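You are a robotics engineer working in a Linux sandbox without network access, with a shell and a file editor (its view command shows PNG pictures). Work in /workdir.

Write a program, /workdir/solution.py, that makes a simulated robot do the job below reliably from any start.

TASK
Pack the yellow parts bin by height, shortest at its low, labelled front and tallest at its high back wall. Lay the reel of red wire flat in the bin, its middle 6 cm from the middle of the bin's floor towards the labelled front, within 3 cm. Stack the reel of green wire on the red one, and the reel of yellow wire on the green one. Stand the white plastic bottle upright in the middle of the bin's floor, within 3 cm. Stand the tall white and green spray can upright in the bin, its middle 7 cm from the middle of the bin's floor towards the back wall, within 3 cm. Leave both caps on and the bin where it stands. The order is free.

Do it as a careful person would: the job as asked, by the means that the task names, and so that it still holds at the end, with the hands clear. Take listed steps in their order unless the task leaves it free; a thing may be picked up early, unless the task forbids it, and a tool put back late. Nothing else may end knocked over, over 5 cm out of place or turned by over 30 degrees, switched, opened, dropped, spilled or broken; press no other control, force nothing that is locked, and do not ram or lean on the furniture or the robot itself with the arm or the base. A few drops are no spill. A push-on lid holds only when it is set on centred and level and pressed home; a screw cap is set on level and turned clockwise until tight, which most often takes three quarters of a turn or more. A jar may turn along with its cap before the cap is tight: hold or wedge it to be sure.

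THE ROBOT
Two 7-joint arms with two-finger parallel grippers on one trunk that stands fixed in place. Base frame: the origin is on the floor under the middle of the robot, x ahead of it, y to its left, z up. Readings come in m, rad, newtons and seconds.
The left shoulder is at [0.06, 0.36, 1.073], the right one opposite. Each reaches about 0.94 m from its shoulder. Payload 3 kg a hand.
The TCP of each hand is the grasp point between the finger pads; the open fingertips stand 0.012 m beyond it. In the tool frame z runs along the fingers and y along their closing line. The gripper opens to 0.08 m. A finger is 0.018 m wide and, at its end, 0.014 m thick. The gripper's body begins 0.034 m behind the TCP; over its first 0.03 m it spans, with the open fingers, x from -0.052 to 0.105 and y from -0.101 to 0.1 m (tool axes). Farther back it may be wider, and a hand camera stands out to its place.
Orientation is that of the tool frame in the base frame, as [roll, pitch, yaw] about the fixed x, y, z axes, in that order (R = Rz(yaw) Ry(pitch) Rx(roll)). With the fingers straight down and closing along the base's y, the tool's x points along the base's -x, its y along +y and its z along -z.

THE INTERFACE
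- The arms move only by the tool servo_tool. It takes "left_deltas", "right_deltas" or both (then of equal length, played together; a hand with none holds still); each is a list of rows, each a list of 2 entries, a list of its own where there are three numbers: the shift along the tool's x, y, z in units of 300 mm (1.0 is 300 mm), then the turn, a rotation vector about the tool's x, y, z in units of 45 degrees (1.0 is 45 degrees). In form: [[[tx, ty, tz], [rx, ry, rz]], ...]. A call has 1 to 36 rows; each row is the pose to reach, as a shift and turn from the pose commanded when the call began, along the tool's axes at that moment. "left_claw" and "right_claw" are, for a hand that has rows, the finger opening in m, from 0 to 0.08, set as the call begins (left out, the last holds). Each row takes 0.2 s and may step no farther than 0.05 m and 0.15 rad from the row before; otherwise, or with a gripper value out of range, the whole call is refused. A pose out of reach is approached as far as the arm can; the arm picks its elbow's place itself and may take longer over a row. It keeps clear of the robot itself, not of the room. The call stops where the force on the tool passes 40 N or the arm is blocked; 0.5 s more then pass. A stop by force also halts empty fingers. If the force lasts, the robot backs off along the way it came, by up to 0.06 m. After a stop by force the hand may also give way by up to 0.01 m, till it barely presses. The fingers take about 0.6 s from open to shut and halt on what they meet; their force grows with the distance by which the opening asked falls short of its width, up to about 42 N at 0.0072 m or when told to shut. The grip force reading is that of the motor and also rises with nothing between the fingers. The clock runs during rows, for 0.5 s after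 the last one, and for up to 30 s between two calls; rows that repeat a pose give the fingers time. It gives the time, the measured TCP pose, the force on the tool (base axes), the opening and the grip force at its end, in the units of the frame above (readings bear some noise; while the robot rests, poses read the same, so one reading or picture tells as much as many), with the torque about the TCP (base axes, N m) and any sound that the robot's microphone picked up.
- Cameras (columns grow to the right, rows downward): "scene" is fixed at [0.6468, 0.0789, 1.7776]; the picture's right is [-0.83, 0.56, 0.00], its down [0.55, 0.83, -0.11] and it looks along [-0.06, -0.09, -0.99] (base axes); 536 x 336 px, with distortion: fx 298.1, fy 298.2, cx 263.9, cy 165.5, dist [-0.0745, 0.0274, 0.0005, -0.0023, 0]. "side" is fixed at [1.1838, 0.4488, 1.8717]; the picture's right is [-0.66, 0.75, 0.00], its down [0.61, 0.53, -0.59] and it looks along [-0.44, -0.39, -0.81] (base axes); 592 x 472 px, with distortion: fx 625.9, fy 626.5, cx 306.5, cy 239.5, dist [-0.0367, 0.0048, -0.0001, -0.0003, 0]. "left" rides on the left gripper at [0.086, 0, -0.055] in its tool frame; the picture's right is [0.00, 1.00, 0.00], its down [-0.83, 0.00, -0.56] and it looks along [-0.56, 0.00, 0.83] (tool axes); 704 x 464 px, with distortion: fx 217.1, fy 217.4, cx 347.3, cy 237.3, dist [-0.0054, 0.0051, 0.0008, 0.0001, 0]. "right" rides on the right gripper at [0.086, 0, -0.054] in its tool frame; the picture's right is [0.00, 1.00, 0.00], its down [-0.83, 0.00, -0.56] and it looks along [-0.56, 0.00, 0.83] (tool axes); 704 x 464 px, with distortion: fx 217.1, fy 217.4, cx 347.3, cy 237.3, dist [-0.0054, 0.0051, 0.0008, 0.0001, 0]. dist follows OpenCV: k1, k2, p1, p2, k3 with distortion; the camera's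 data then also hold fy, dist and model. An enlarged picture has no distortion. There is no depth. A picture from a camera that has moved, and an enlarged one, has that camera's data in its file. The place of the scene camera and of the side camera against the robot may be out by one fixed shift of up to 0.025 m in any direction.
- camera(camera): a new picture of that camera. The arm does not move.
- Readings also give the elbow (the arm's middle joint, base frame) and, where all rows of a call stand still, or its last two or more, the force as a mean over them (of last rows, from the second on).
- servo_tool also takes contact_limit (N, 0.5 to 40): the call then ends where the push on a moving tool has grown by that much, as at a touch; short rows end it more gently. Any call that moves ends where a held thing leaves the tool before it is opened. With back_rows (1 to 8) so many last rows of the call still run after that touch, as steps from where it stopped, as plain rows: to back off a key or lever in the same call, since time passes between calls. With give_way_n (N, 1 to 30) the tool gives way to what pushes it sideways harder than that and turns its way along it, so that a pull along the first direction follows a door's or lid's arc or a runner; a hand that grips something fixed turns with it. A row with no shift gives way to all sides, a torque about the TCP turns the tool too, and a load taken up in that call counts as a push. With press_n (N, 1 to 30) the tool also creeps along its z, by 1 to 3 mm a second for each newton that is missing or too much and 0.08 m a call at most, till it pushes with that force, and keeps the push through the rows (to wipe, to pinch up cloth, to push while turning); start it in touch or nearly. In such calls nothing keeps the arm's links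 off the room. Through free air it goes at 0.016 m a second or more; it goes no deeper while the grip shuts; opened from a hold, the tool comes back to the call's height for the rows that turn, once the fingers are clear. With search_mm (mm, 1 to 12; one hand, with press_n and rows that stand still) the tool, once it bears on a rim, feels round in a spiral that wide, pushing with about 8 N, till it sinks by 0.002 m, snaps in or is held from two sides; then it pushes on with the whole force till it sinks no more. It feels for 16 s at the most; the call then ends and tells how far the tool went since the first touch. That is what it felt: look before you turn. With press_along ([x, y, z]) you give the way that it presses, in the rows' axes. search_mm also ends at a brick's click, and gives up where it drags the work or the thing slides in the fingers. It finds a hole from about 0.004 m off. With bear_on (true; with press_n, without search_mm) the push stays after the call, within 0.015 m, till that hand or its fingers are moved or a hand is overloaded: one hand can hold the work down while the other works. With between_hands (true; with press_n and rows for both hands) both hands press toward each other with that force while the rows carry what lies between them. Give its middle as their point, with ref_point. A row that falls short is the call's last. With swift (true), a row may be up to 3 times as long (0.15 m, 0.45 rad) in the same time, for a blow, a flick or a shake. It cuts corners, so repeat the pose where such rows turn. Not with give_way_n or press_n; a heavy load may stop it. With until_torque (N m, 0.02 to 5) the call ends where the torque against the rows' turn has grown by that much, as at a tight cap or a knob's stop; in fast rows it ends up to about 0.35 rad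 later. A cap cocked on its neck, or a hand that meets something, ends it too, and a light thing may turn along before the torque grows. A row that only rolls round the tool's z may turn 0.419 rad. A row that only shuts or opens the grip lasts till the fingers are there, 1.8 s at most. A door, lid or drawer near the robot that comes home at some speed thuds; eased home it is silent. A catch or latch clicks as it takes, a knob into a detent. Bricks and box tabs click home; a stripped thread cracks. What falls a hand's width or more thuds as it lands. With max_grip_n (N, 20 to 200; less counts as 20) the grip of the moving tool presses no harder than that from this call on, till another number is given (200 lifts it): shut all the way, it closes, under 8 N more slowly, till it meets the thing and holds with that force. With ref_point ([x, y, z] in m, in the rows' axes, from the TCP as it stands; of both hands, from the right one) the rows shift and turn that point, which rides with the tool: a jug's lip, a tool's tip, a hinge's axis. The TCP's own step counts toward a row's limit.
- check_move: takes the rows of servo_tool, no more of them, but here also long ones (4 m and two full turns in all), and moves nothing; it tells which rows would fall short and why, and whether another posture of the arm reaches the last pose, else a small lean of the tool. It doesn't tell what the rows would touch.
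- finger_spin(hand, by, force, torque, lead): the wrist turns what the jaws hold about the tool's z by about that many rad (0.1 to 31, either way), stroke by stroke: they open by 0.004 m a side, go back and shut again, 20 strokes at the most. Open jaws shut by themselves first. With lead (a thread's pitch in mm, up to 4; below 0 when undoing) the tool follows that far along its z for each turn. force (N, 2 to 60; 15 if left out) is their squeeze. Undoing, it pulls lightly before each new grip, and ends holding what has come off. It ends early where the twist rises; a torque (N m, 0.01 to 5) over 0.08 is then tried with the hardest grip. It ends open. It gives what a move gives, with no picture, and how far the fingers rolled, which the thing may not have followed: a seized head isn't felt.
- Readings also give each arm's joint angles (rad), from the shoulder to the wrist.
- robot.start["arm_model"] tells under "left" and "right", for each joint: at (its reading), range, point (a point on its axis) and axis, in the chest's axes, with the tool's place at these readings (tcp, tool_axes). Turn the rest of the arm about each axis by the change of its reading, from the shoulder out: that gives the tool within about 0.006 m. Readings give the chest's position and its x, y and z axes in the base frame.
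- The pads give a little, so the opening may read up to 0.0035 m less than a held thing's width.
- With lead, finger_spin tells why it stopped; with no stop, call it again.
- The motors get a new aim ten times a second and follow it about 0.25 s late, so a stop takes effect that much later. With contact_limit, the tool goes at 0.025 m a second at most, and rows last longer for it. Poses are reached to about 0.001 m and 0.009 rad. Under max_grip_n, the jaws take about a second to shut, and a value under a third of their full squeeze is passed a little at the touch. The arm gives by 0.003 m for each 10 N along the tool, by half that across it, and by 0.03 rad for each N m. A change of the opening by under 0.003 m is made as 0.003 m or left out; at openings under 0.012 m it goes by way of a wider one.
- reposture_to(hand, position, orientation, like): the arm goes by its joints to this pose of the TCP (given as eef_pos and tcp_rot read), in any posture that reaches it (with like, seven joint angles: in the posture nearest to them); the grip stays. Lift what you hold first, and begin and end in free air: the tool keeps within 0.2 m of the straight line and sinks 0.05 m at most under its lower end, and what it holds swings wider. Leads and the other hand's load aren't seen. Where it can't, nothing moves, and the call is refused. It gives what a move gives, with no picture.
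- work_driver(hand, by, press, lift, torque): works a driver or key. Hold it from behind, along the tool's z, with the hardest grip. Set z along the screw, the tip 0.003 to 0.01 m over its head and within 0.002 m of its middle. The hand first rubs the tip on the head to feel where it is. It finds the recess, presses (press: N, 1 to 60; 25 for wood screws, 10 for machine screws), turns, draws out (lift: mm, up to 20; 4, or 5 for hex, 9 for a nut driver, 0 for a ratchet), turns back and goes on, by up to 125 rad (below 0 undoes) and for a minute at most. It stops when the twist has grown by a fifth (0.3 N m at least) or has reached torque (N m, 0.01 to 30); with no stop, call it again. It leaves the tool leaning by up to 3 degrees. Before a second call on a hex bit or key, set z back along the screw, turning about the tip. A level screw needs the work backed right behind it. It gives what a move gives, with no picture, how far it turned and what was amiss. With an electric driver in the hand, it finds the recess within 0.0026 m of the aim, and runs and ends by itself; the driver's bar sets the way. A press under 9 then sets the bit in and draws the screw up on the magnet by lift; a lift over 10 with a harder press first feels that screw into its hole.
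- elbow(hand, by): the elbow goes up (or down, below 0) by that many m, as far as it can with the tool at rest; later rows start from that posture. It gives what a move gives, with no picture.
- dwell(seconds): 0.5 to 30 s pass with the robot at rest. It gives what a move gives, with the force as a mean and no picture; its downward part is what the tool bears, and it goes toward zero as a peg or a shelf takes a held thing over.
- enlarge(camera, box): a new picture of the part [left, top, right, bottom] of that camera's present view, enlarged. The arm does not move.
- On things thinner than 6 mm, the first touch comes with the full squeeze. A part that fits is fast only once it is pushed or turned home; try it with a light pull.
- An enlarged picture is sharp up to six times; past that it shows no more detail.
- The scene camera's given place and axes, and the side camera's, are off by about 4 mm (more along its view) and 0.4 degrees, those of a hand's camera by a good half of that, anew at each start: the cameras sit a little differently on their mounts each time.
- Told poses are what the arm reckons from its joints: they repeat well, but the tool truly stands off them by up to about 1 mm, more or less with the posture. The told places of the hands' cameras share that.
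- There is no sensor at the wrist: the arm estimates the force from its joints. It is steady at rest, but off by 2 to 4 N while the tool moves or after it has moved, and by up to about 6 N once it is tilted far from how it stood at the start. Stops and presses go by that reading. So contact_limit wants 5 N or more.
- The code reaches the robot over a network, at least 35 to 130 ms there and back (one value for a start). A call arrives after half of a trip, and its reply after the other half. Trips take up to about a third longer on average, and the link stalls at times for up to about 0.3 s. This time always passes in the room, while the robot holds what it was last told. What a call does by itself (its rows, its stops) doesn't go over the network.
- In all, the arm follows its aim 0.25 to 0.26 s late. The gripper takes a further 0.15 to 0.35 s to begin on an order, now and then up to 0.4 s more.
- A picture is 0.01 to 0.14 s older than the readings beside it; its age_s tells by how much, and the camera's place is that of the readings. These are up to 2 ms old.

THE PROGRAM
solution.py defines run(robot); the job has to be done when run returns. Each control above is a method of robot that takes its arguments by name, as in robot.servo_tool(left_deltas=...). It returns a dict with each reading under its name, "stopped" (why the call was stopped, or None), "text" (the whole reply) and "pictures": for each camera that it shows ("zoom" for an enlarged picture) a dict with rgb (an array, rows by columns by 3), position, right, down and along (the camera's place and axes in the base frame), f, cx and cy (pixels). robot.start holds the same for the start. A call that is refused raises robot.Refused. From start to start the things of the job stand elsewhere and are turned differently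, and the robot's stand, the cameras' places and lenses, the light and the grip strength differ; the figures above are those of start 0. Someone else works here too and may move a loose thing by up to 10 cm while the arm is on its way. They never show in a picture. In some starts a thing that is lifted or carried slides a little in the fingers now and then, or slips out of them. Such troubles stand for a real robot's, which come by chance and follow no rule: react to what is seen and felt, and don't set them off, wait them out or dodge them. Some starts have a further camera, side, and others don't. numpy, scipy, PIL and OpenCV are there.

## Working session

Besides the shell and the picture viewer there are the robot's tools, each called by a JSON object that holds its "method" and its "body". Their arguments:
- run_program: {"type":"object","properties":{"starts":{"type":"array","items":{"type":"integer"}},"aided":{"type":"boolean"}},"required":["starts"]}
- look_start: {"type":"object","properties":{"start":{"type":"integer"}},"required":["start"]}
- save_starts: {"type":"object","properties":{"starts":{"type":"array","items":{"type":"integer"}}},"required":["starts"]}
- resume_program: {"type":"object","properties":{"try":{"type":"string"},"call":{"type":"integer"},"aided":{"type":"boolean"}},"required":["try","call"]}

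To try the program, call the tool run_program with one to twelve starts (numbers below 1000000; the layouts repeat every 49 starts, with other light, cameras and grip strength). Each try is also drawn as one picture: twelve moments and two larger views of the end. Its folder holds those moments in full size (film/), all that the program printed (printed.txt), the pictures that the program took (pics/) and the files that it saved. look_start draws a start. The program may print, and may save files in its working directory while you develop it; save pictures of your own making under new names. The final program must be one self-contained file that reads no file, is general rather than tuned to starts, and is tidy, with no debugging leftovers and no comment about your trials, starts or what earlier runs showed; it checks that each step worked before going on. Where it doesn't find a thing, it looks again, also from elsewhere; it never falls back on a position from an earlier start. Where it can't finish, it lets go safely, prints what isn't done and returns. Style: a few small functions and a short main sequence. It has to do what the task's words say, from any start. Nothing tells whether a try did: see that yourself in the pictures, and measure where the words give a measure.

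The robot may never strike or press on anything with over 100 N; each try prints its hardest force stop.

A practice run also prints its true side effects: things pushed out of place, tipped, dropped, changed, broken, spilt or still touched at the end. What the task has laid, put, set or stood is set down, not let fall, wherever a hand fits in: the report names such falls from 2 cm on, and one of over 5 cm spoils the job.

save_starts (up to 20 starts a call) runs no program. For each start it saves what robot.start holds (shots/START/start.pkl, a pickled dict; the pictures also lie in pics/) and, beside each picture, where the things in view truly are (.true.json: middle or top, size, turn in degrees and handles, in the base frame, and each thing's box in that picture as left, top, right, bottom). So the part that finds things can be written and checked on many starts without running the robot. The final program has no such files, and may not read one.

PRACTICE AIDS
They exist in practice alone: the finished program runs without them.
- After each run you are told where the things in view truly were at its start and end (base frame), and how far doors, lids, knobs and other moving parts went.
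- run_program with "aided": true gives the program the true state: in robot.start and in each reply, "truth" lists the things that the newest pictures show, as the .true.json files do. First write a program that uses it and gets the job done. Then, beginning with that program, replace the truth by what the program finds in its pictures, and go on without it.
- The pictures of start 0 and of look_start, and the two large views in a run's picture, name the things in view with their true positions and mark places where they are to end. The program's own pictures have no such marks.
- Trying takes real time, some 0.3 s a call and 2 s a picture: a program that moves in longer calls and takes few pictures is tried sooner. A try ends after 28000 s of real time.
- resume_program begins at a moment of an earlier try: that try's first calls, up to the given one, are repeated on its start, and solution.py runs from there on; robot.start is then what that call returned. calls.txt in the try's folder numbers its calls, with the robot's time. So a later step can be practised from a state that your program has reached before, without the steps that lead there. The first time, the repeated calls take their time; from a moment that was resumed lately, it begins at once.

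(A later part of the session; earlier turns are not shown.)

```bash
cd /workdir && ls && wc -l v2/*.py && cat build.sh && cat v2/a_shapes.py v2/b_vision.py
```

```text
base.py
build.sh
dev
ed.py
ev.sh
g1.py
g2.py
handgeo.py
kin.py
lib_dev.py
montage.py
opt1.py
p1.py
pics
r1.py
rp.py
runs
shots
solution.py
src
start0
t10.py
t11.py
t12.py
t13.py
t14.py
t15.py
t16.py
t17.py
t18.py
t19.py
t2.py
t3.py
t4.py
t5.py
t6.py
t7.py
t8.py
t9.py
t_plan.py
tr.sh
v2
vdev.py
  239 v2/a_shapes.py
  112 v2/b_vision.py
  136 v2/c_arm.py
  160 v2/d_world.py
  132 v2/e_plan.py
  127 v2/f_job.py
   66 v2/z_dev.py
  972 total
#!/bin/sh
cd /workdir
cat v2/[a-f]_*.py > solution.py
[ "$1" = final ] || cat v2/z_dev.py >> solution.py
python -c "import ast;ast.parse(open('solution.py').read())" && wc -l solution.py
"""Pack the parts bin by height: three stacked reels at its front, the bottle in its middle, the can at its back.

A thing's pose is (x, y, z, tip about x, tip about y, spin), taken at its middle.
A tool pose is (x, y, z, yaw, pitch); at yaw 0 and pitch 0 the fingers point down and the camera is on the robot's side.
"""
import copy
from collections import namedtuple
from itertools import combinations, islice

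import cv2
import numpy as np
from scipy.ndimage import map_coordinates
from scipy.spatial import ConvexHull
from scipy.spatial.transform import Rotation

BENCH = 0.76
FLOOR = BENCH + 0.004
REELS = ("red reel", "green reel", "yellow reel")
ORDER = (*REELS, "bottle", "can")
TRAVEL = BENCH + 0.26
# Where a thing may be gripped, along its axis from its middle, firmest first; and how wide it is there.
GRIPS = {**dict.fromkeys(REELS, (0.007, 0.013, 0.02)), "bottle": (0.0495,), "can": (0.0755,)}
CAN_BODY = 0.03
WIDTH = {**dict.fromkeys(REELS, 0.053), "bottle": 0.03, "can": 0.052}
# The least ratings for a thing to be still where it was, and to be found anew.
STILL_THERE = {**dict.fromkeys(REELS, 0.27), "bottle": 0.27, "can": 0.27, "bin": 0.17}
SURE = {**dict.fromkeys(REELS, 0.72), "bottle": 0.75, "can": 0.7, "bin": 0.6}

Move = namedtuple("Move", "name arm grip pick put goal")


class Stuck(Exception):
    """The job can't go on."""


# ---------------------------------------------------------------- shapes

def first(count, items):
    return list(islice(items, count))


def wrap(angle, period=2 * np.pi):
    return (angle + period / 2) % period - period / 2


def unit(vectors):
    return vectors / (np.linalg.norm(vectors, axis=-1, keepdims=True) + 1e-9)


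def turn(yaw, pitch=0.0):
    return Rotation.from_euler("ZY", np.stack(np.broadcast_arrays(yaw, pitch), -1)).as_matrix()


def tool_axes(poses):
    return turn(poses[..., 3], np.pi + poses[..., 4])


def thing_axes(poses):
    return Rotation.from_rotvec(poses[..., 3:] * (1, 1, 0)).as_matrix() @ turn(poses[..., 5])


def box(x0, x1, y0, y1, z0, z1):
    return np.array([(x, y, z) for x in (x0, x1) for y in (y0, y1) for z in (z0, z1)])


def ring(radius, z, half=(0, 0), sides=24):
    """A level circle, or with half a rectangle that has corners of this radius."""
    angles = (np.arange(sides) + 0.5) * 2 * np.pi / sides
    round_ = np.stack([np.cos(angles), np.sin(angles)], 1)
    return np.hstack([radius * round_ + np.sign(round_) * half, np.full((sides, 1), z)])


def drum(radius, z0, z1, half=(0, 0), sides=24):
    return np.vstack([ring(radius, z, half, sides) for z in (z0, z1)])


def slab(half_width, *profile):
    return np.array([(x, y, z) for x, z in profile for y in (-half_width, half_width)])


def skin(corners, spacing):
    """Points spread over a convex body's surface."""
    points = [corners]
    for a, b, c in corners[ConvexHull(corners).simplices]:
        n = int(np.linalg.norm([a - b, b - c, c - a], axis=1).max() / spacing * 1.5) + 2
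        i, j = np.mgrid[0:1:n * 1j, 0:1:n * 1j].reshape(2, -1, 1)
        points.append((a + i * (b - a) + j * (c - a))[(i + j <= 1.001)[:, 0]])
    points = np.vstack(points)
    return points[np.unique(np.round(points / spacing), axis=0, return_index=True)[1]]


def edges(corners, spacing):
    """Samples along a convex body's edges: place, step along the edge and the normals of the two faces."""
    hull, samples = ConvexHull(corners), []
    for face, (simplex, neighbours) in enumerate(zip(hull.simplices, hull.neighbors)):
        for opposite, other in enumerate(neighbours):
            normals = hull.equations[[face, other], :3]
            if face < other and normals[0] @ normals[1] < 0.9999:
                a, b = corners[np.delete(simplex, opposite)]
                n = int(np.linalg.norm(b - a) / spacing) + 1
                samples += [(a + (b - a) * (i + 0.5) / n, (b - a) / n, *normals) for i in range(n)]
    return np.array(samples)


class Shape:
    """A thing's convex parts, the tone in which it stands out, and marks: (tone, points, normals) of telling colour."""

    def __init__(self, parts, tone, marks=(), spacing=0.012):
        self.parts, self.tone, self.marks = parts, tone, marks
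        self.corners = np.vstack(parts)
        self.height = np.ptp(self.corners[:, 2])
        self.skin = np.vstack([skin(part, 0.008) for part in parts])
        self.edges = np.vstack([edges(part, spacing) for part in parts]).transpose(1, 0, 2)


def band(tone, radius, heights, rise=0.0):
    points = np.vstack([ring(radius, z, sides=10) for z in heights])
    return tone, points, unit(points * (1, 1, 0) + (0, 0, rise * radius))


def bin_wall(u0, u1, v0, v1, top):
    corners = box(u0, u1, v0, v1, 0, top)
    corners[:, :2] -= np.sign(corners[:, :2]) * 0.004 * (1 - corners[:, 2:] / 0.125)
    return corners - (0, 0, 0.0625)


def bottle_body(bottom):
    return np.vstack([drum(0.0105, bottom, 0.02, (0.01, 0.023), 16), ring(0.011, 0.031)])


PILES = {name: [Shape([drum(0.027, -0.012 - 0.024 * below, 0.012)], "dark", [band(name.split()[0], 0.023, (-0.004, 0.004))])
                for below in range(3)] for name in REELS}
SHAPES = {name: PILES[name][0] for name in REELS}
SHAPES["can"] = Shape([drum(0.0262, -0.0915, 0.0915), drum(0.0262, 0.09, 0.0915)], "white",
                      [band("green", 0.026, (-0.075, -0.065)), band("bright", 0.018, (0.09,), 0.7)])
SHAPES["bottle"] = Shape([bottle_body(-0.0585), bottle_body(0.017), drum(0.0155, 0.0405, 0.0595), drum(0.0155, 0.058, 0.0595)],
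                         "white", [band("bright", 0.009, (0.058,), 0.7), band("bright", 0.018, (0.02,), 0.7)])
SHAPES["bin"] = Shape([bin_wall(-0.1175, 0.1175, 0.072, 0.075, 0.125), bin_wall(-0.1175, 0.1175, -0.075, -0.072, 0.125),
                       bin_wall(0.1145, 0.1175, -0.075, 0.075, 0.125), bin_wall(-0.1175, -0.1145, -0.075, 0.075, 0.067)],
                      "yellow", [("yellow", box(0.111, 0.112, -0.03, 0.03, 0.035, 0.045), (-1, 0, 0))], 0.02)
BIN_WALLS = [box(*sides, 0, top) - (0, 0, 0.0625) for *sides, top in (
    (-0.1175, 0.1175, 0.07, 0.075, 0.125), (-0.1175, 0.1175, -0.075, -0.07, 0.125), (0.1085, 0.1175, -0.075, 0.075, 0.125),
    (-0.1175, -0.1115, -0.075, 0.075, 0.065), (-0.118, -0.114, 0.061, 0.075, 0.125), (-0.118, -0.114, -0.075, -0.061, 0.125))]
TIP = np.vstack([box(-0.009, 0.009, 0.04, 0.0493, -0.005, -0.005)[::2], box(-0.0068, 0.0068, 0.04, 0.05, 0.0107, 0.0107)[::2]])
FINGERTIPS = Shape([TIP, TIP * (1, -1, 1)], "dark", spacing=0.002)
FINGER = np.vstack([box(-0.009, 0.009, 0, 0.014, 0.012, -0.006), box(-0.012, 0.014, 0.008, 0.032, -0.03, -0.036)])
PALM = np.vstack([box(-0.017, 0.017, -0.097, 0.097, -0.034, -0.04), box(-0.021, 0.021, -0.103, 0.103, -0.046, -0.11),
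                  drum(0.032, -0.092, -0.107, sides=12)])
HAND = np.vstack([skin(part, 0.006) for part in (
    PALM, box(-0.052, -0.028, -0.017, 0.017, -0.045, -0.083),
    np.vstack([drum(0.044, -0.109, -0.17, sides=16), box(-0.033, 0.033, -0.088, 0.088, -0.113, -0.14)]),
    slab(0.02, (0.097, -0.049), (0.112, -0.071), (0.091, -0.086), (0.076, -0.064)),
    slab(0.008, (0.028, -0.089), (0.033, -0.101), (0.08, -0.067), (0.085, -0.079)))])
FINGER_SKIN = skin(FINGER, 0.004)


def both_fingers(points, gap):
    return [(points + (0, gap / 2, 0)) * (1, side, 1) for side in (1, -1)]


def hand_points(gap):
    return np.vstack([HAND, *both_fingers(FINGER_SKIN, gap)])


def carried(points, tool):
    return points @ tool_axes(tool).T + tool[:3]


def raised(pose, by):
    return pose + by * (np.arange(len(pose)) == 2)


def placed(points, pose):
    return points @ thing_axes(pose).T + pose[:3]


def upright(x, y, z, spin=0.0):
    return np.array([x, y, z, 0, 0, spin])


def tilt(pose):
    return np.hypot(pose[3], pose[4])


def tipped_to(pose, angle):
    return pose * np.repeat([1, angle / tilt(pose), 1], (3, 2, 1))


def heading(pose):
    """The way that a tipped thing's top points."""
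    return np.arctan2(-pose[3], pose[4])


def shape_at(name, pose):
    """What shows of a thing; a reel makes one outline with those that it lies on."""
    return PILES[name][min(int((pose[2] - BENCH) / 0.024), 2)] if name in REELS and not tilt(pose) else SHAPES[name]


def in_front(corners, point, eye):
    """Whether a convex body is on the eye's side of a point."""
    planes = ConvexHull(corners).equations
    return planes[(planes @ (*point, 1)).argmax()] @ (*eye, 1) < 0


def prisms(name, pose):
    """A thing as upright prisms: x, y, yaw, half length, half width, corner radius, top."""
    yaw = heading(pose) if tilt(pose) else pose[5]
    found = []
    for part in BIN_WALLS if name == "bin" else SHAPES[name].parts:
        corners = placed(part, pose) @ turn(yaw)
        low, high = corners.min(0), corners.max(0)
        a, b, _ = (high - low) / 2
        radius = min(a, b) if abs(a - b) < 0.002 and not tilt(pose) else min(a, b, 0.005)
        found.append((*(turn(yaw) @ (low + high) / 2)[:2], yaw, a, b, radius, high[2]))
    return found


def gaps(points, blocks):
    """How far each point is beside each prism, and how far above it."""
    x, y, yaw, a, b, radius, top = np.reshape(blocks, (-1, 7)).T[..., None]
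    dx, dy = points[:, 0] - x, points[:, 1] - y
    u = np.maximum(np.abs(dx * np.cos(yaw) + dy * np.sin(yaw)) - a + radius, 0)
    v = np.maximum(np.abs(dy * np.cos(yaw) - dx * np.sin(yaw)) - b + radius, 0)
    return np.sqrt(u * u + v * v) - radius, points[:, 2] - top


def distance(points, blocks):
    beside, above = np.maximum(gaps(points, blocks), 0)
    return np.sqrt((beside * beside + above * above).min(initial=1))


def overlap(one, other):
    """Whether two (name, pose) claim the same space."""
    for (name, pose), (rival, there) in ((one, other), (other, one)):
        core = placed(np.outer(np.linspace(-0.5, 0.5, 5), (0, 0, SHAPES[name].height - 0.024)), pose)
        local = (core - there[:3]) @ thing_axes(there)
        if ((np.hypot(local[:, 0], local[:, 1]) < 0.035) & (np.abs(local[:, 2]) < SHAPES[rival].height / 2 + 0.004)).any():
            return True
    return False


# ---------------------------------------------------------------- vision

class View:
    """A hand camera's picture as maps of tones."""

    def __init__(self, picture):
        self.place = np.array(picture["position"])
        self.lens = np.array([[picture["f"], 0, picture["cx"]], [0, picture.get("fy", picture["f"]), picture["cy"]], [0, 0, 1]])
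        self.matrix = self.lens @ np.array([picture[axis] for axis in ("right", "down", "along")])
        rgb = cv2.undistort(picture["rgb"], self.lens, np.array(picture.get("dist", np.zeros(5)), float))
        rgb = cv2.GaussianBlur(rgb.astype(np.float32), (0, 0), 0.7) + 15
        hand = np.median(rgb[-30:-5, 250:450], (0, 1))
        red, green, blue = (rgb * (hand.mean() / hand / np.percentile(rgb[::4, ::4, 0], 75)).astype(np.float32)).transpose(2, 0, 1)
        self.tones = {"dark": -1.5 * (red + green), "white": 7 * blue / red + 0.7 * blue,
                      "bright": np.minimum(8 * blue / red - 6.4, 3 * blue - 1.8),
                      "yellow": 2.3 - 3 * blue / np.minimum(red, green), "red": 3.2 - 4 * green / red, "green": 4.8 - 5 * red / green}

    def without(self, bodies):
        """This view, blank where these convex bodies show."""
        blank, view = np.zeros(self.tones["dark"].shape, np.uint8), copy.copy(self)
        for corners in bodies:
            cv2.fillConvexPoly(blank, cv2.convexHull(self.pixels(corners).astype(np.int32)), 1)
        blank = np.where(cv2.dilate(blank, np.ones((9, 9))), np.nan, 0).astype(np.float32)
        view.tones = {name: tone + blank for name, tone in self.tones.items()}
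        return view

    def pixels(self, points):
        rays = (points - self.place) @ self.matrix.T
        return rays[..., :2] / np.maximum(rays[..., 2:], 0.01)

    def sample(self, tone, points):
        return map_coordinates(self.tones[tone], self.pixels(points).T[::-1], order=1, cval=np.nan)


def outline(shape, poses, view, width):
    """For each pose: the share of a shape's outline that shows contrast, and the share that is in view."""
    axes, n = thing_axes(poses), len(poses)
    eyes = np.einsum("nij,ni->nj", axes, view.place - poses[:, :3])
    points, steps, one, other = shape.edges
    facing = [eyes @ normals.T > (points * normals).sum(1) for normals in (one, other)]
    i, k = np.nonzero(facing[0] != facing[1])
    across = np.cross(steps[k], unit(points[k] - eyes[i])) * np.where(facing[0][i, k], 1, -1)[:, None]
    across *= np.sign((across * (one + other)[k]).sum(1, keepdims=True))
    weight = np.linalg.norm(across, axis=1)
    weight /= np.bincount(i, weight, n)[i]
    spots = np.einsum("nij,nj->ni", axes[i], points[k]) + poses[i, :3]
    reach = np.linalg.norm(spots - view.place, axis=1, keepdims=True) * width / view.lens[0, 0]
    out = np.einsum("nij,nj->ni", axes[i], unit(across)) * reach
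    contrast = view.sample(shape.tone, spots - out) - view.sample(shape.tone, spots + out)
    seen = np.isfinite(contrast)
    return np.bincount(i, weight * np.tanh(np.nan_to_num(contrast).clip(-0.2)), n), np.bincount(i, weight * seen, n)


def colouring(mark, poses, view):
    """For each pose, how much of a mark shows its tone where it faces the camera."""
    tone, points, normals = mark
    axes = thing_axes(poses)
    eyes = np.einsum("nij,ni->nj", axes, view.place - poses[:, :3])
    i, k = np.nonzero((unit(eyes[:, None] - points) * normals).sum(2) > 0.35)
    shade = view.sample(tone, np.einsum("nij,nj->ni", axes[i], points[k]) + poses[i, :3])
    return np.bincount(i, np.nan_to_num(shade).clip(0, 1), len(poses)) / (np.bincount(i, None, len(poses)) + 0.5)


def rate(shape, poses, views, width=1.5, colour=0.0):
    """How well the pictures bear out these poses of a shape."""
    contrast, seen = np.sum([outline(shape, poses, view, width) for view in views], 0)
    rating = contrast / (0.8 * seen + 0.2 * len(views))
    for mark in shape.marks if colour else ():
        shares = np.sort([colouring(mark, poses, view) for view in views], 0)
        rating += colour * shares[-2:].mean(0) / len(shape.marks)
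    return rating


def refine(shape, start, spread, views, pull=0.0, rounds=10, count=120):
    """The best pose near start; spread tells how far each of its numbers may be off, and pull what that costs."""
    random = np.random.default_rng(0)
    pose, poses = start, start + spread * random.standard_normal((count, 6))
    for width in np.geomspace(4, 1.5, rounds):
        cost = pull * (((poses - start) / (spread + 1e-6)) ** 2).sum(1) - rate(shape, poses, views, width)
        best = poses[np.argsort(cost)[:count // 8]]
        offsets, pose = best - 0.7 * best.mean(0) - 0.3 * pose, best.mean(0)
        poses = pose + 1.2 * random.standard_normal((count, len(best))) @ offsets / np.sqrt(len(best))
    return pose


def freedom(name, size, tipped):
    """The spread of a search: shifts of this size, and such turns as show on the thing."""
    spin = {"bin": 8, "bottle": 40}.get(name, 0)
    return size * np.array([1, 1, tipped, 20 * tipped, 20 * tipped, spin])


def resting(name, tips, step):
    """Poses all over the bench in which a thing, tipped by one of these angles, may have come to rest."""
    spins = {"bin": np.arange(0, 6.2, np.pi / 12), "bottle": np.arange(0, 3, np.pi / (2 if tips[0] else 4))}.get(name, [0])
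    ways = np.arange(0, 6.2, np.pi / 8) if tips[0] else [0]
    turns = [(0, 0, 0, -tip * np.sin(way), tip * np.cos(way), way + spin) for tip in tips for way in ways for spin in spins]
    lifts = [BENCH - placed(SHAPES[name].corners, np.array(pose))[:, 2].min() for pose in turns]
    grid = np.mgrid[0.48:1:step, -0.7:0.65:step].reshape(2, -1).T
    return np.array([(x, y, z, *pose[3:]) for pose, z in zip(turns, lifts) for x, y in grid])


def candidates(name, poses, views):
    """These poses from the most promising on, going by the two views that show each best, without near repeats."""
    wide, parts = 10 if name == "bin" else 5, np.array_split(poses, len(poses) // 500 + 1)
    promise = [np.concatenate([rate(SHAPES[name], part, [view], wide, 0.3) for part in parts]) for view in views]
    promise = np.sort(promise, 0)[-2:].sum(0)
    while promise.max() > 0:
        best = poses[promise.argmax()]
        promise[(np.abs(poses - best) < (0.03, 0.03, 0.01, 0.5, 0.5, 1)).all(1)] = 0
        yield best
```

```bash
cd /workdir && cat v2/c_arm.py v2/d_world.py
```

```text
# ---------------------------------------------------------------- arms

class Arm:
    """One arm: its camera, its kinematics and its moves."""

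    def __init__(self, robot, hand, readings):
        self.robot, self.hand, self.readings = robot, hand, readings
        model = robot.start["arm_model"][hand]
        chest, origin = np.array(robot.start["chest axes"]).T, np.array(robot.start["chest position"])
        self.rest, self.limits = np.array(model["at"]), np.array(model["range"])
        self.points, self.axes = model["point"] @ chest.T + origin, model["axis"] @ chest.T
        self.tcp, self.tool = chest @ model["tcp"] + origin, chest @ np.transpose(model["tool_axes"])
        self.shoulder, self.side = self.points[0], np.sign(self.points[0, 1])
        self.camera_shift = self.calibrate(robot.start["pictures"][hand])

    def read(self, what):
        return np.array(self.readings[f"{self.hand}_{what}"])

    def frame(self):
        return self.read("eef_pos"), Rotation.from_euler("xyz", self.read("tcp_rot")).as_matrix()

    def pose(self):
        place, axes = self.frame()
        yaw = np.arctan2(-axes[0, 1], axes[1, 1])
        return np.array([*place, yaw, np.arctan2(axes[2, 0], -axes[2, 2])])

    def calibrate(self, picture):
        """How far the camera sits off its told place, from where it sees the open fingertips."""
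        place, axes = self.frame()
        own = {axis: picture[axis] @ axes for axis in ("right", "down", "along")}
        view = View({**picture, **own, "position": (picture["position"] - place) @ axes})
        return -refine(FINGERTIPS, np.zeros(6), np.repeat([0.003, 0], 3), [view], rounds=14, count=200)[:3]

    def look(self):
        picture = self.robot.camera(camera=self.hand)["pictures"][self.hand]
        place, axes = self.frame()
        hidden = [part @ axes.T + place for part in (PALM[:16], *both_fingers(FINGER, self.read("finger_gap")))]
        return View({**picture, "position": picture["position"] + axes @ self.camera_shift}).without(hidden)

    def forward(self, joints):
        spin, shift, axes, points = np.tile(np.eye(3), (len(joints), 1, 1)), 0, [], []
        for axis, point, angle in zip(self.axes, self.points, (joints - self.rest).T):
            axes.append(spin @ axis)
            points.append(spin @ point + shift)
            spin = spin @ Rotation.from_rotvec(angle[:, None] * axis).as_matrix()
            shift = points[-1] - spin @ point
        return spin @ self.tcp + shift, spin @ self.tool, np.stack(axes, 1), np.stack(points, 1)

    def bearing(self, places):
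        return np.arctan2(places[..., 1] - self.shoulder[1], places[..., 0] - self.shoulder[0])

    def solve(self, poses):
        """For tool poses: whether they are reached with room to spare, the joint angles and the joints' places."""
        low, high = self.limits[:, 0] + 0.08, self.limits[:, 1] - 0.08
        low[3] = 0.7
        swing, middle = self.bearing(poses) - self.bearing(self.tcp), self.limits[6].mean()
        twist = poses[:, 3] - np.arctan2(-self.tool[0, 1], self.tool[1, 1]) - swing
        joints = np.tile(self.rest, (len(poses), 1))
        joints[:, 0] += np.sign(self.axes[0, 2]) * swing
        joints[:, 6] = middle + wrap(self.rest[6] + np.sign(self.axes[6, 2]) * twist - middle)
        for _ in range(20):
            place, tool, axes, points = self.forward(joints)
            twist = Rotation.from_matrix(tool_axes(poses) @ tool.transpose(0, 2, 1)).as_rotvec()
            error = np.hstack([poses[:, :3] - place, 0.3 * twist])
            jacobian = np.concatenate([np.cross(axes, place[:, None] - points), 0.3 * axes], 2)
            square = jacobian.transpose(0, 2, 1) @ jacobian + 4e-4 * np.eye(6)
            step = (jacobian @ np.linalg.solve(square, error[..., None]))[..., 0]
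            joints = (joints + step / np.maximum(1, np.abs(step).max(1, keepdims=True) / 0.4)).clip(low, high)
        spare = (np.abs(joints[:, 2]) < 0.7) & (np.abs(joints[:, 6] - middle) < np.ptp(self.limits[6]) / 2 - 0.25)
        return spare & (np.linalg.norm(error, axis=1) < 0.001), joints, points

    def line(self, start, goal, roll=None):
        """Poses from start to goal, turning the way that the last joint (now at roll) allows and staying in reach."""
        goal = np.array(goal, float)
        before, after = self.solve(np.array([start, goal]))[1][:, 6]
        spin = np.sign(self.axes[6, 2]) * (after - (before if roll is None else roll)) + self.bearing(goal) - self.bearing(start)
        goal[3] = start[3] + spin + wrap(goal[3] - start[3] - spin)
        count = int(max(np.linalg.norm(goal[:3] - start[:3]) / 0.01, np.hypot(*(goal - start)[3:]) / 0.05)) + 2
        poses = np.linspace(start, goal, count)
        wrists = poses[:, :3] - 0.207 * tool_axes(poses)[:, :, 2] - self.shoulder
        reach = np.linalg.norm(wrists, axis=1)
        excess = np.maximum(reach - np.maximum(0.77, np.linspace(reach[0], reach[-1], count)), 0)
        poses[:, :2] -= wrists[:, :2] * (excess / reach)[:, None]
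        return poses

    def servo(self, rows, claw=None, **options):
        options[f"{self.hand}_deltas"] = np.reshape(rows, (-1, 2, 3)).tolist()
        if claw is not None:
            options[f"{self.hand}_claw"] = float(min(claw, 0.08))
        self.readings.update(self.robot.servo_tool(**options))
        return not self.readings["stopped"]

    def follow(self, poses, step=0.045, **options):
        """Pass through tool poses in even rows; False if the arm was stopped or fell short."""
        while len(poses):
            place, axes = self.frame()
            turns = Rotation.from_matrix(axes.T @ tool_axes(poses)).as_rotvec()
            way = np.vstack([np.zeros(6), np.hstack([(poses[:, :3] - place) @ axes, turns])])
            strides = np.linalg.norm(np.diff(way, axis=0).reshape(-1, 2, 3), axis=2)
            rows = np.append(0, np.cumsum((strides / (step, 0.135)).max(1)))
            end = max(np.searchsorted(rows, 22) - 1, 1)
            marks = np.linspace(0, rows[end], int(rows[end]) + 2)[1:]
            way = np.transpose([np.interp(marks, rows, column) for column in way.T]) / np.repeat([0.3, np.pi / 4], 3)
            if not self.servo(way, **options) or np.linalg.norm(self.pose()[:3] - poses[end - 1, :3]) > 0.008:
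                return False
            poses = poses[end:]
        return True

    def move(self, goal, **options):
        return self.follow(self.line(self.pose(), goal, self.read("joint angles")[6])[1:], **options)

    def rise(self, height):
        pose = self.pose()
        return pose[2] > height - 0.005 or self.move(raised(pose, height - pose[2]))

    def fly(self, goal, claw=0.08):
        """Take the empty hand to a high pose, over everything on the bench."""
        if abs(self.read("joint angles")[2]) > 0.7:
            self.park()
        return self.rise(TRAVEL) and self.move(goal, claw=claw)

    def park(self):
        """Go out of the way, and there undo the twist that the upper arm gathers as it works."""
        goal = np.array([0.42, self.side * 0.45, 1.12, 0, 0])
        parked = np.linalg.norm(self.pose()[:3] - goal[:3]) < 0.01 or self.rise(TRAVEL) and self.move(goal)
        if parked and abs(self.read("joint angles")[2]) > 0.35:
            self.readings.update(self.robot.reposture_to(hand=self.hand, position=goal[:3].tolist(), orientation=[np.pi, 0, np.pi],
                                                         like=self.solve(goal[None])[1][0].tolist()))

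    def fingers(self, gap):
        self.servo(np.zeros((4, 6)), claw=gap)

    def holds(self, name):
        return abs(self.read("finger_gap") - WIDTH[name]) < 0.005


# ---------------------------------------------------------------- where things are

class Bench:
    """The poses of the job's things, and the pictures that they were last all seen in."""

    def __init__(self, poses, views):
        self.poses, self.views = poses, views

    def changed(self, changes):
        """The bench as it would be with things in these poses (None: gone)."""
        return Bench({name: pose for name, pose in {**self.poses, **changes}.items() if pose is not None}, self.views)

    def blocks(self, *without):
        return [block for name, pose in self.poses.items() if name not in without for block in prisms(name, pose)]

    def in_bin(self, along, across):
        return placed(np.array([along, across, 0]), self.poses["bin"])[:2]

    def bin_place(self, pose):
        """A place from the middle of the bin: towards its back wall, and across."""
        return ((pose[:3] - self.poses["bin"][:3]) @ thing_axes(self.poses["bin"]))[:2]

    def inside(self, pose):
        return "bin" in self.poses and (np.abs(self.bin_place(pose)) < (0.11, 0.07)).all()

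    def settled(self, name, pose):
        """A pose made exact where it is nearly upright (on the bench, the bin's floor or other reels) or nearly lying."""
        if name in REELS and tilt(pose) > 2:
            pose = tipped_to(pose, tilt(pose) - np.pi)
        ground = FLOOR if name != "bin" and self.inside(pose) else BENCH
        if tilt(pose) < 0.3:
            ground += SHAPES[name].height / 2
            layers = np.round((pose[2] - ground) / 0.024).clip(0, 2 * (name in REELS))
            return upright(*pose[:2], ground + 0.024 * layers, pose[5])
        if abs(tilt(pose) - np.pi / 2) < 0.35 and not self.inside(pose):
            pose = tipped_to(pose, np.pi / 2)
            return raised(pose, ground - placed(SHAPES[name].corners, pose)[:, 2].min())
        return pose

    def showing(self, name, pose, views, share=0.45):
        """The views that show that much of a thing at this pose, blank where other things hide it."""
        parts = [placed(part, there) for other, there in self.poses.items() if name != other and name != "bin"
                 for part in SHAPES[other].parts]
        views = [view.without([part for part in parts if in_front(part, pose[:3], view.place)]) for view in views]
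        return [view for view in views if outline(shape_at(name, pose), pose[None], view, 1.5)[1][0] > share]

    def sighting(self, name, views):
        """A thing's pose as these views have it, if it is still about where it was."""
        old = self.poses[name]
        shape, spread = shape_at(name, old), freedom(name, 0.005, tilt(old) > 0)
        spread[2] = 0.005 * (len(views) > 1 and name in REELS)
        pose = refine(shape, old, spread, views, 0.005)
        near = np.linalg.norm(pose[:2] - old[:2]) < 0.015 and abs(pose[2] - old[2]) < 0.011
        return self.settled(name, pose) if near and rate(shape, pose[None], views)[0] > STILL_THERE[name] else None

    def covered(self, name, pose):
        """Whether a reel that was here still bears another."""
        return any(np.linalg.norm(self.poses[other][:3] - raised(pose, 0.024)[:3]) < 0.02 for other in REELS
                   if name in REELS and other != name and other in self.poses)

    def is_free(self, name, pose):
        return not any(overlap((name, pose), thing) for thing in self.poses.items() if thing[0] != "bin")

    def search(self, names, tips, last):
        """Look all over the bench for things of one shape: (rating, name, pose) of what might be them."""
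        kind, found = names[0], []
        poses = resting(kind, tips, 0.03 if kind == "bin" else 0.02 if tips[0] else 0.015)
        starts = first(20, (pose for pose in candidates(kind, poses, self.views) if self.is_free(kind, pose)))
        for name in set(REELS) & set(last) if kind in REELS else ():
            starts += [raised(last[name], by) for by in (0, 0.024)]
        for start in starts:
            views = self.showing(kind, start, self.views)
            if len(views) > 1:
                pose = self.settled(kind, refine(shape_at(kind, start), start, freedom(kind, 0.008, tilt(start) > 0), views))
                doubt = 0.05 * (tilt(pose) > 0)
                found += [(rate(shape_at(name, pose), pose[None], views, colour=0.5)[0] - doubt, name, pose) for name in names]
        return found

    def confirmed(self, name):
        """A thing's pose if the survey shows it where it was; the finer pose from earlier is kept where the two agree."""
        old = self.poses[name]
        views = self.showing(name, old, self.views)
        pose = self.sighting(name, views) if len(views) > 1 else None
        return old if pose is not None and np.abs(pose - old)[:3].max() < 0.008 and not tilt(pose) + tilt(old) else pose

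    def update(self, views, doubted=()):
        """Confirm each thing at its place, and search for those that are not there. Gives the ones not found."""
        last, self.views = self.poses, views
        self.poses = {name: pose for name, pose in last.items() if name not in doubted}
        kept = {name: self.confirmed(name) for name in self.poses}
        self.poses = {name: pose for name, pose in kept.items() if pose is not None}
        for group in (("bin",), ("can",), ("bottle",), REELS):
            self.infer(last)
            names = [name for name in group if name not in self.poses]
            found = self.search(names, [0], last) if names else []
            if names and group != ("bin",) and (last or min(best_ratings(found).values(), default=0) < SURE[names[0]]):
                found += self.search(names, [np.pi / 2, 0.6], {})
            for rating, name, pose in sorted(found, key=lambda item: -item[0]):
                if name not in self.poses and rating > SURE[name] and (name == "bin" or self.is_free(name, pose)):
                    self.poses[name] = pose
                    self.infer(last)
        return [name for name in ("bin", *ORDER) if name not in self.poses]

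    def infer(self, last):
        for name in reversed(REELS):
            if name in last and name not in self.poses and self.covered(name, last[name]):
                self.poses[name] = last[name]

    def unchanged(self, view, target):
        """Check the target and the loose things that one picture shows well, and take the target's pose from it."""
        for name, old in self.poses.items():
            loose = not self.inside(old) and np.linalg.norm(old[:3] - view.place) > 0.15
            views = self.showing(name, old, [view], 0.4 if name == target else 0.8) if name == target or loose else []
            pose = self.sighting(name, views) if views else old
            if pose is None:
                return False
            if name == target:
                self.poses[name] = pose
        return True

    def goals(self, name):
        """The poses in which a thing may be put in the bin, best first."""
        if name in REELS[1:]:
            lower = self.poses[ORDER[ORDER.index(name) - 1]]
            shifts = [(0, 0), (0.005, 0), (0, 0.005), (0, -0.005)]
            return [upright(*self.in_bin(*self.bin_place(lower) + shift), lower[2] + 0.024) for shift in shifts]
        places = {"red reel": [(-0.051, 0.014), (-0.051, -0.014)], "bottle": [(0.009, 0), (0.017, 0)],
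                  "can": [(0.072, 0), (0.078, 0)]}[name]
        return [upright(*self.in_bin(*place), FLOOR + SHAPES[name].height / 2) for place in places]

    def in_place(self, name):
        pose, index = self.poses[name], ORDER.index(name)
        if name in REELS[1:]:
            lower = self.poses[ORDER[index - 1]]
            near = np.linalg.norm(pose[:3] - raised(lower, 0.024)[:3]) < 0.012
        else:
            along = {"red reel": -0.06, "bottle": 0, "can": 0.07}[name]
            near = np.linalg.norm(self.bin_place(pose) - (along, 0)) < 0.025 and pose[2] < FLOOR + SHAPES[name].height / 2 + 0.01
        return near and not tilt(pose)

    def spare_spots(self, name, *gone):
        """Poses on bare wood with room round them, those on the thing's way to the bin first."""
        blocks, ends, spots = self.blocks(name, *gone), np.array([self.poses[name], self.poses["bin"]]), []
        patch = np.vstack([ring(radius, 0, sides=12) for radius in (0.02, 0.04, 0.065)])
        for spot in np.mgrid[0.5:0.85:0.02, -0.55:0.55:0.02, BENCH:BENCH + 1].reshape(3, -1).T:
            wood = np.sum([np.abs(view.sample("yellow", patch + spot) - 0.1) < 0.55 for view in self.views], 0) >= 2
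            room = distance(spot[None], blocks)
            if room > 0.045 and (wood | (gaps(patch + spot, self.blocks())[0].min(0) < 0.012)).all():
                spots.append((0.3 * np.linalg.norm(ends[:, :2] - spot[:2], axis=1).sum() - min(room, 0.1), *spot[:2]))
        spread = [ends[0]]
        for _, x, y in sorted(spots):
            if all(np.hypot(x - other[0], y - other[1]) > 0.05 for other in spread):
                spread.append(upright(x, y, BENCH + SHAPES[name].height / 2))
        return spread[1:21]


def best_ratings(found):
    return {name: max(rating for rating, other, _ in found if other == name) for _, name, _ in found}
```

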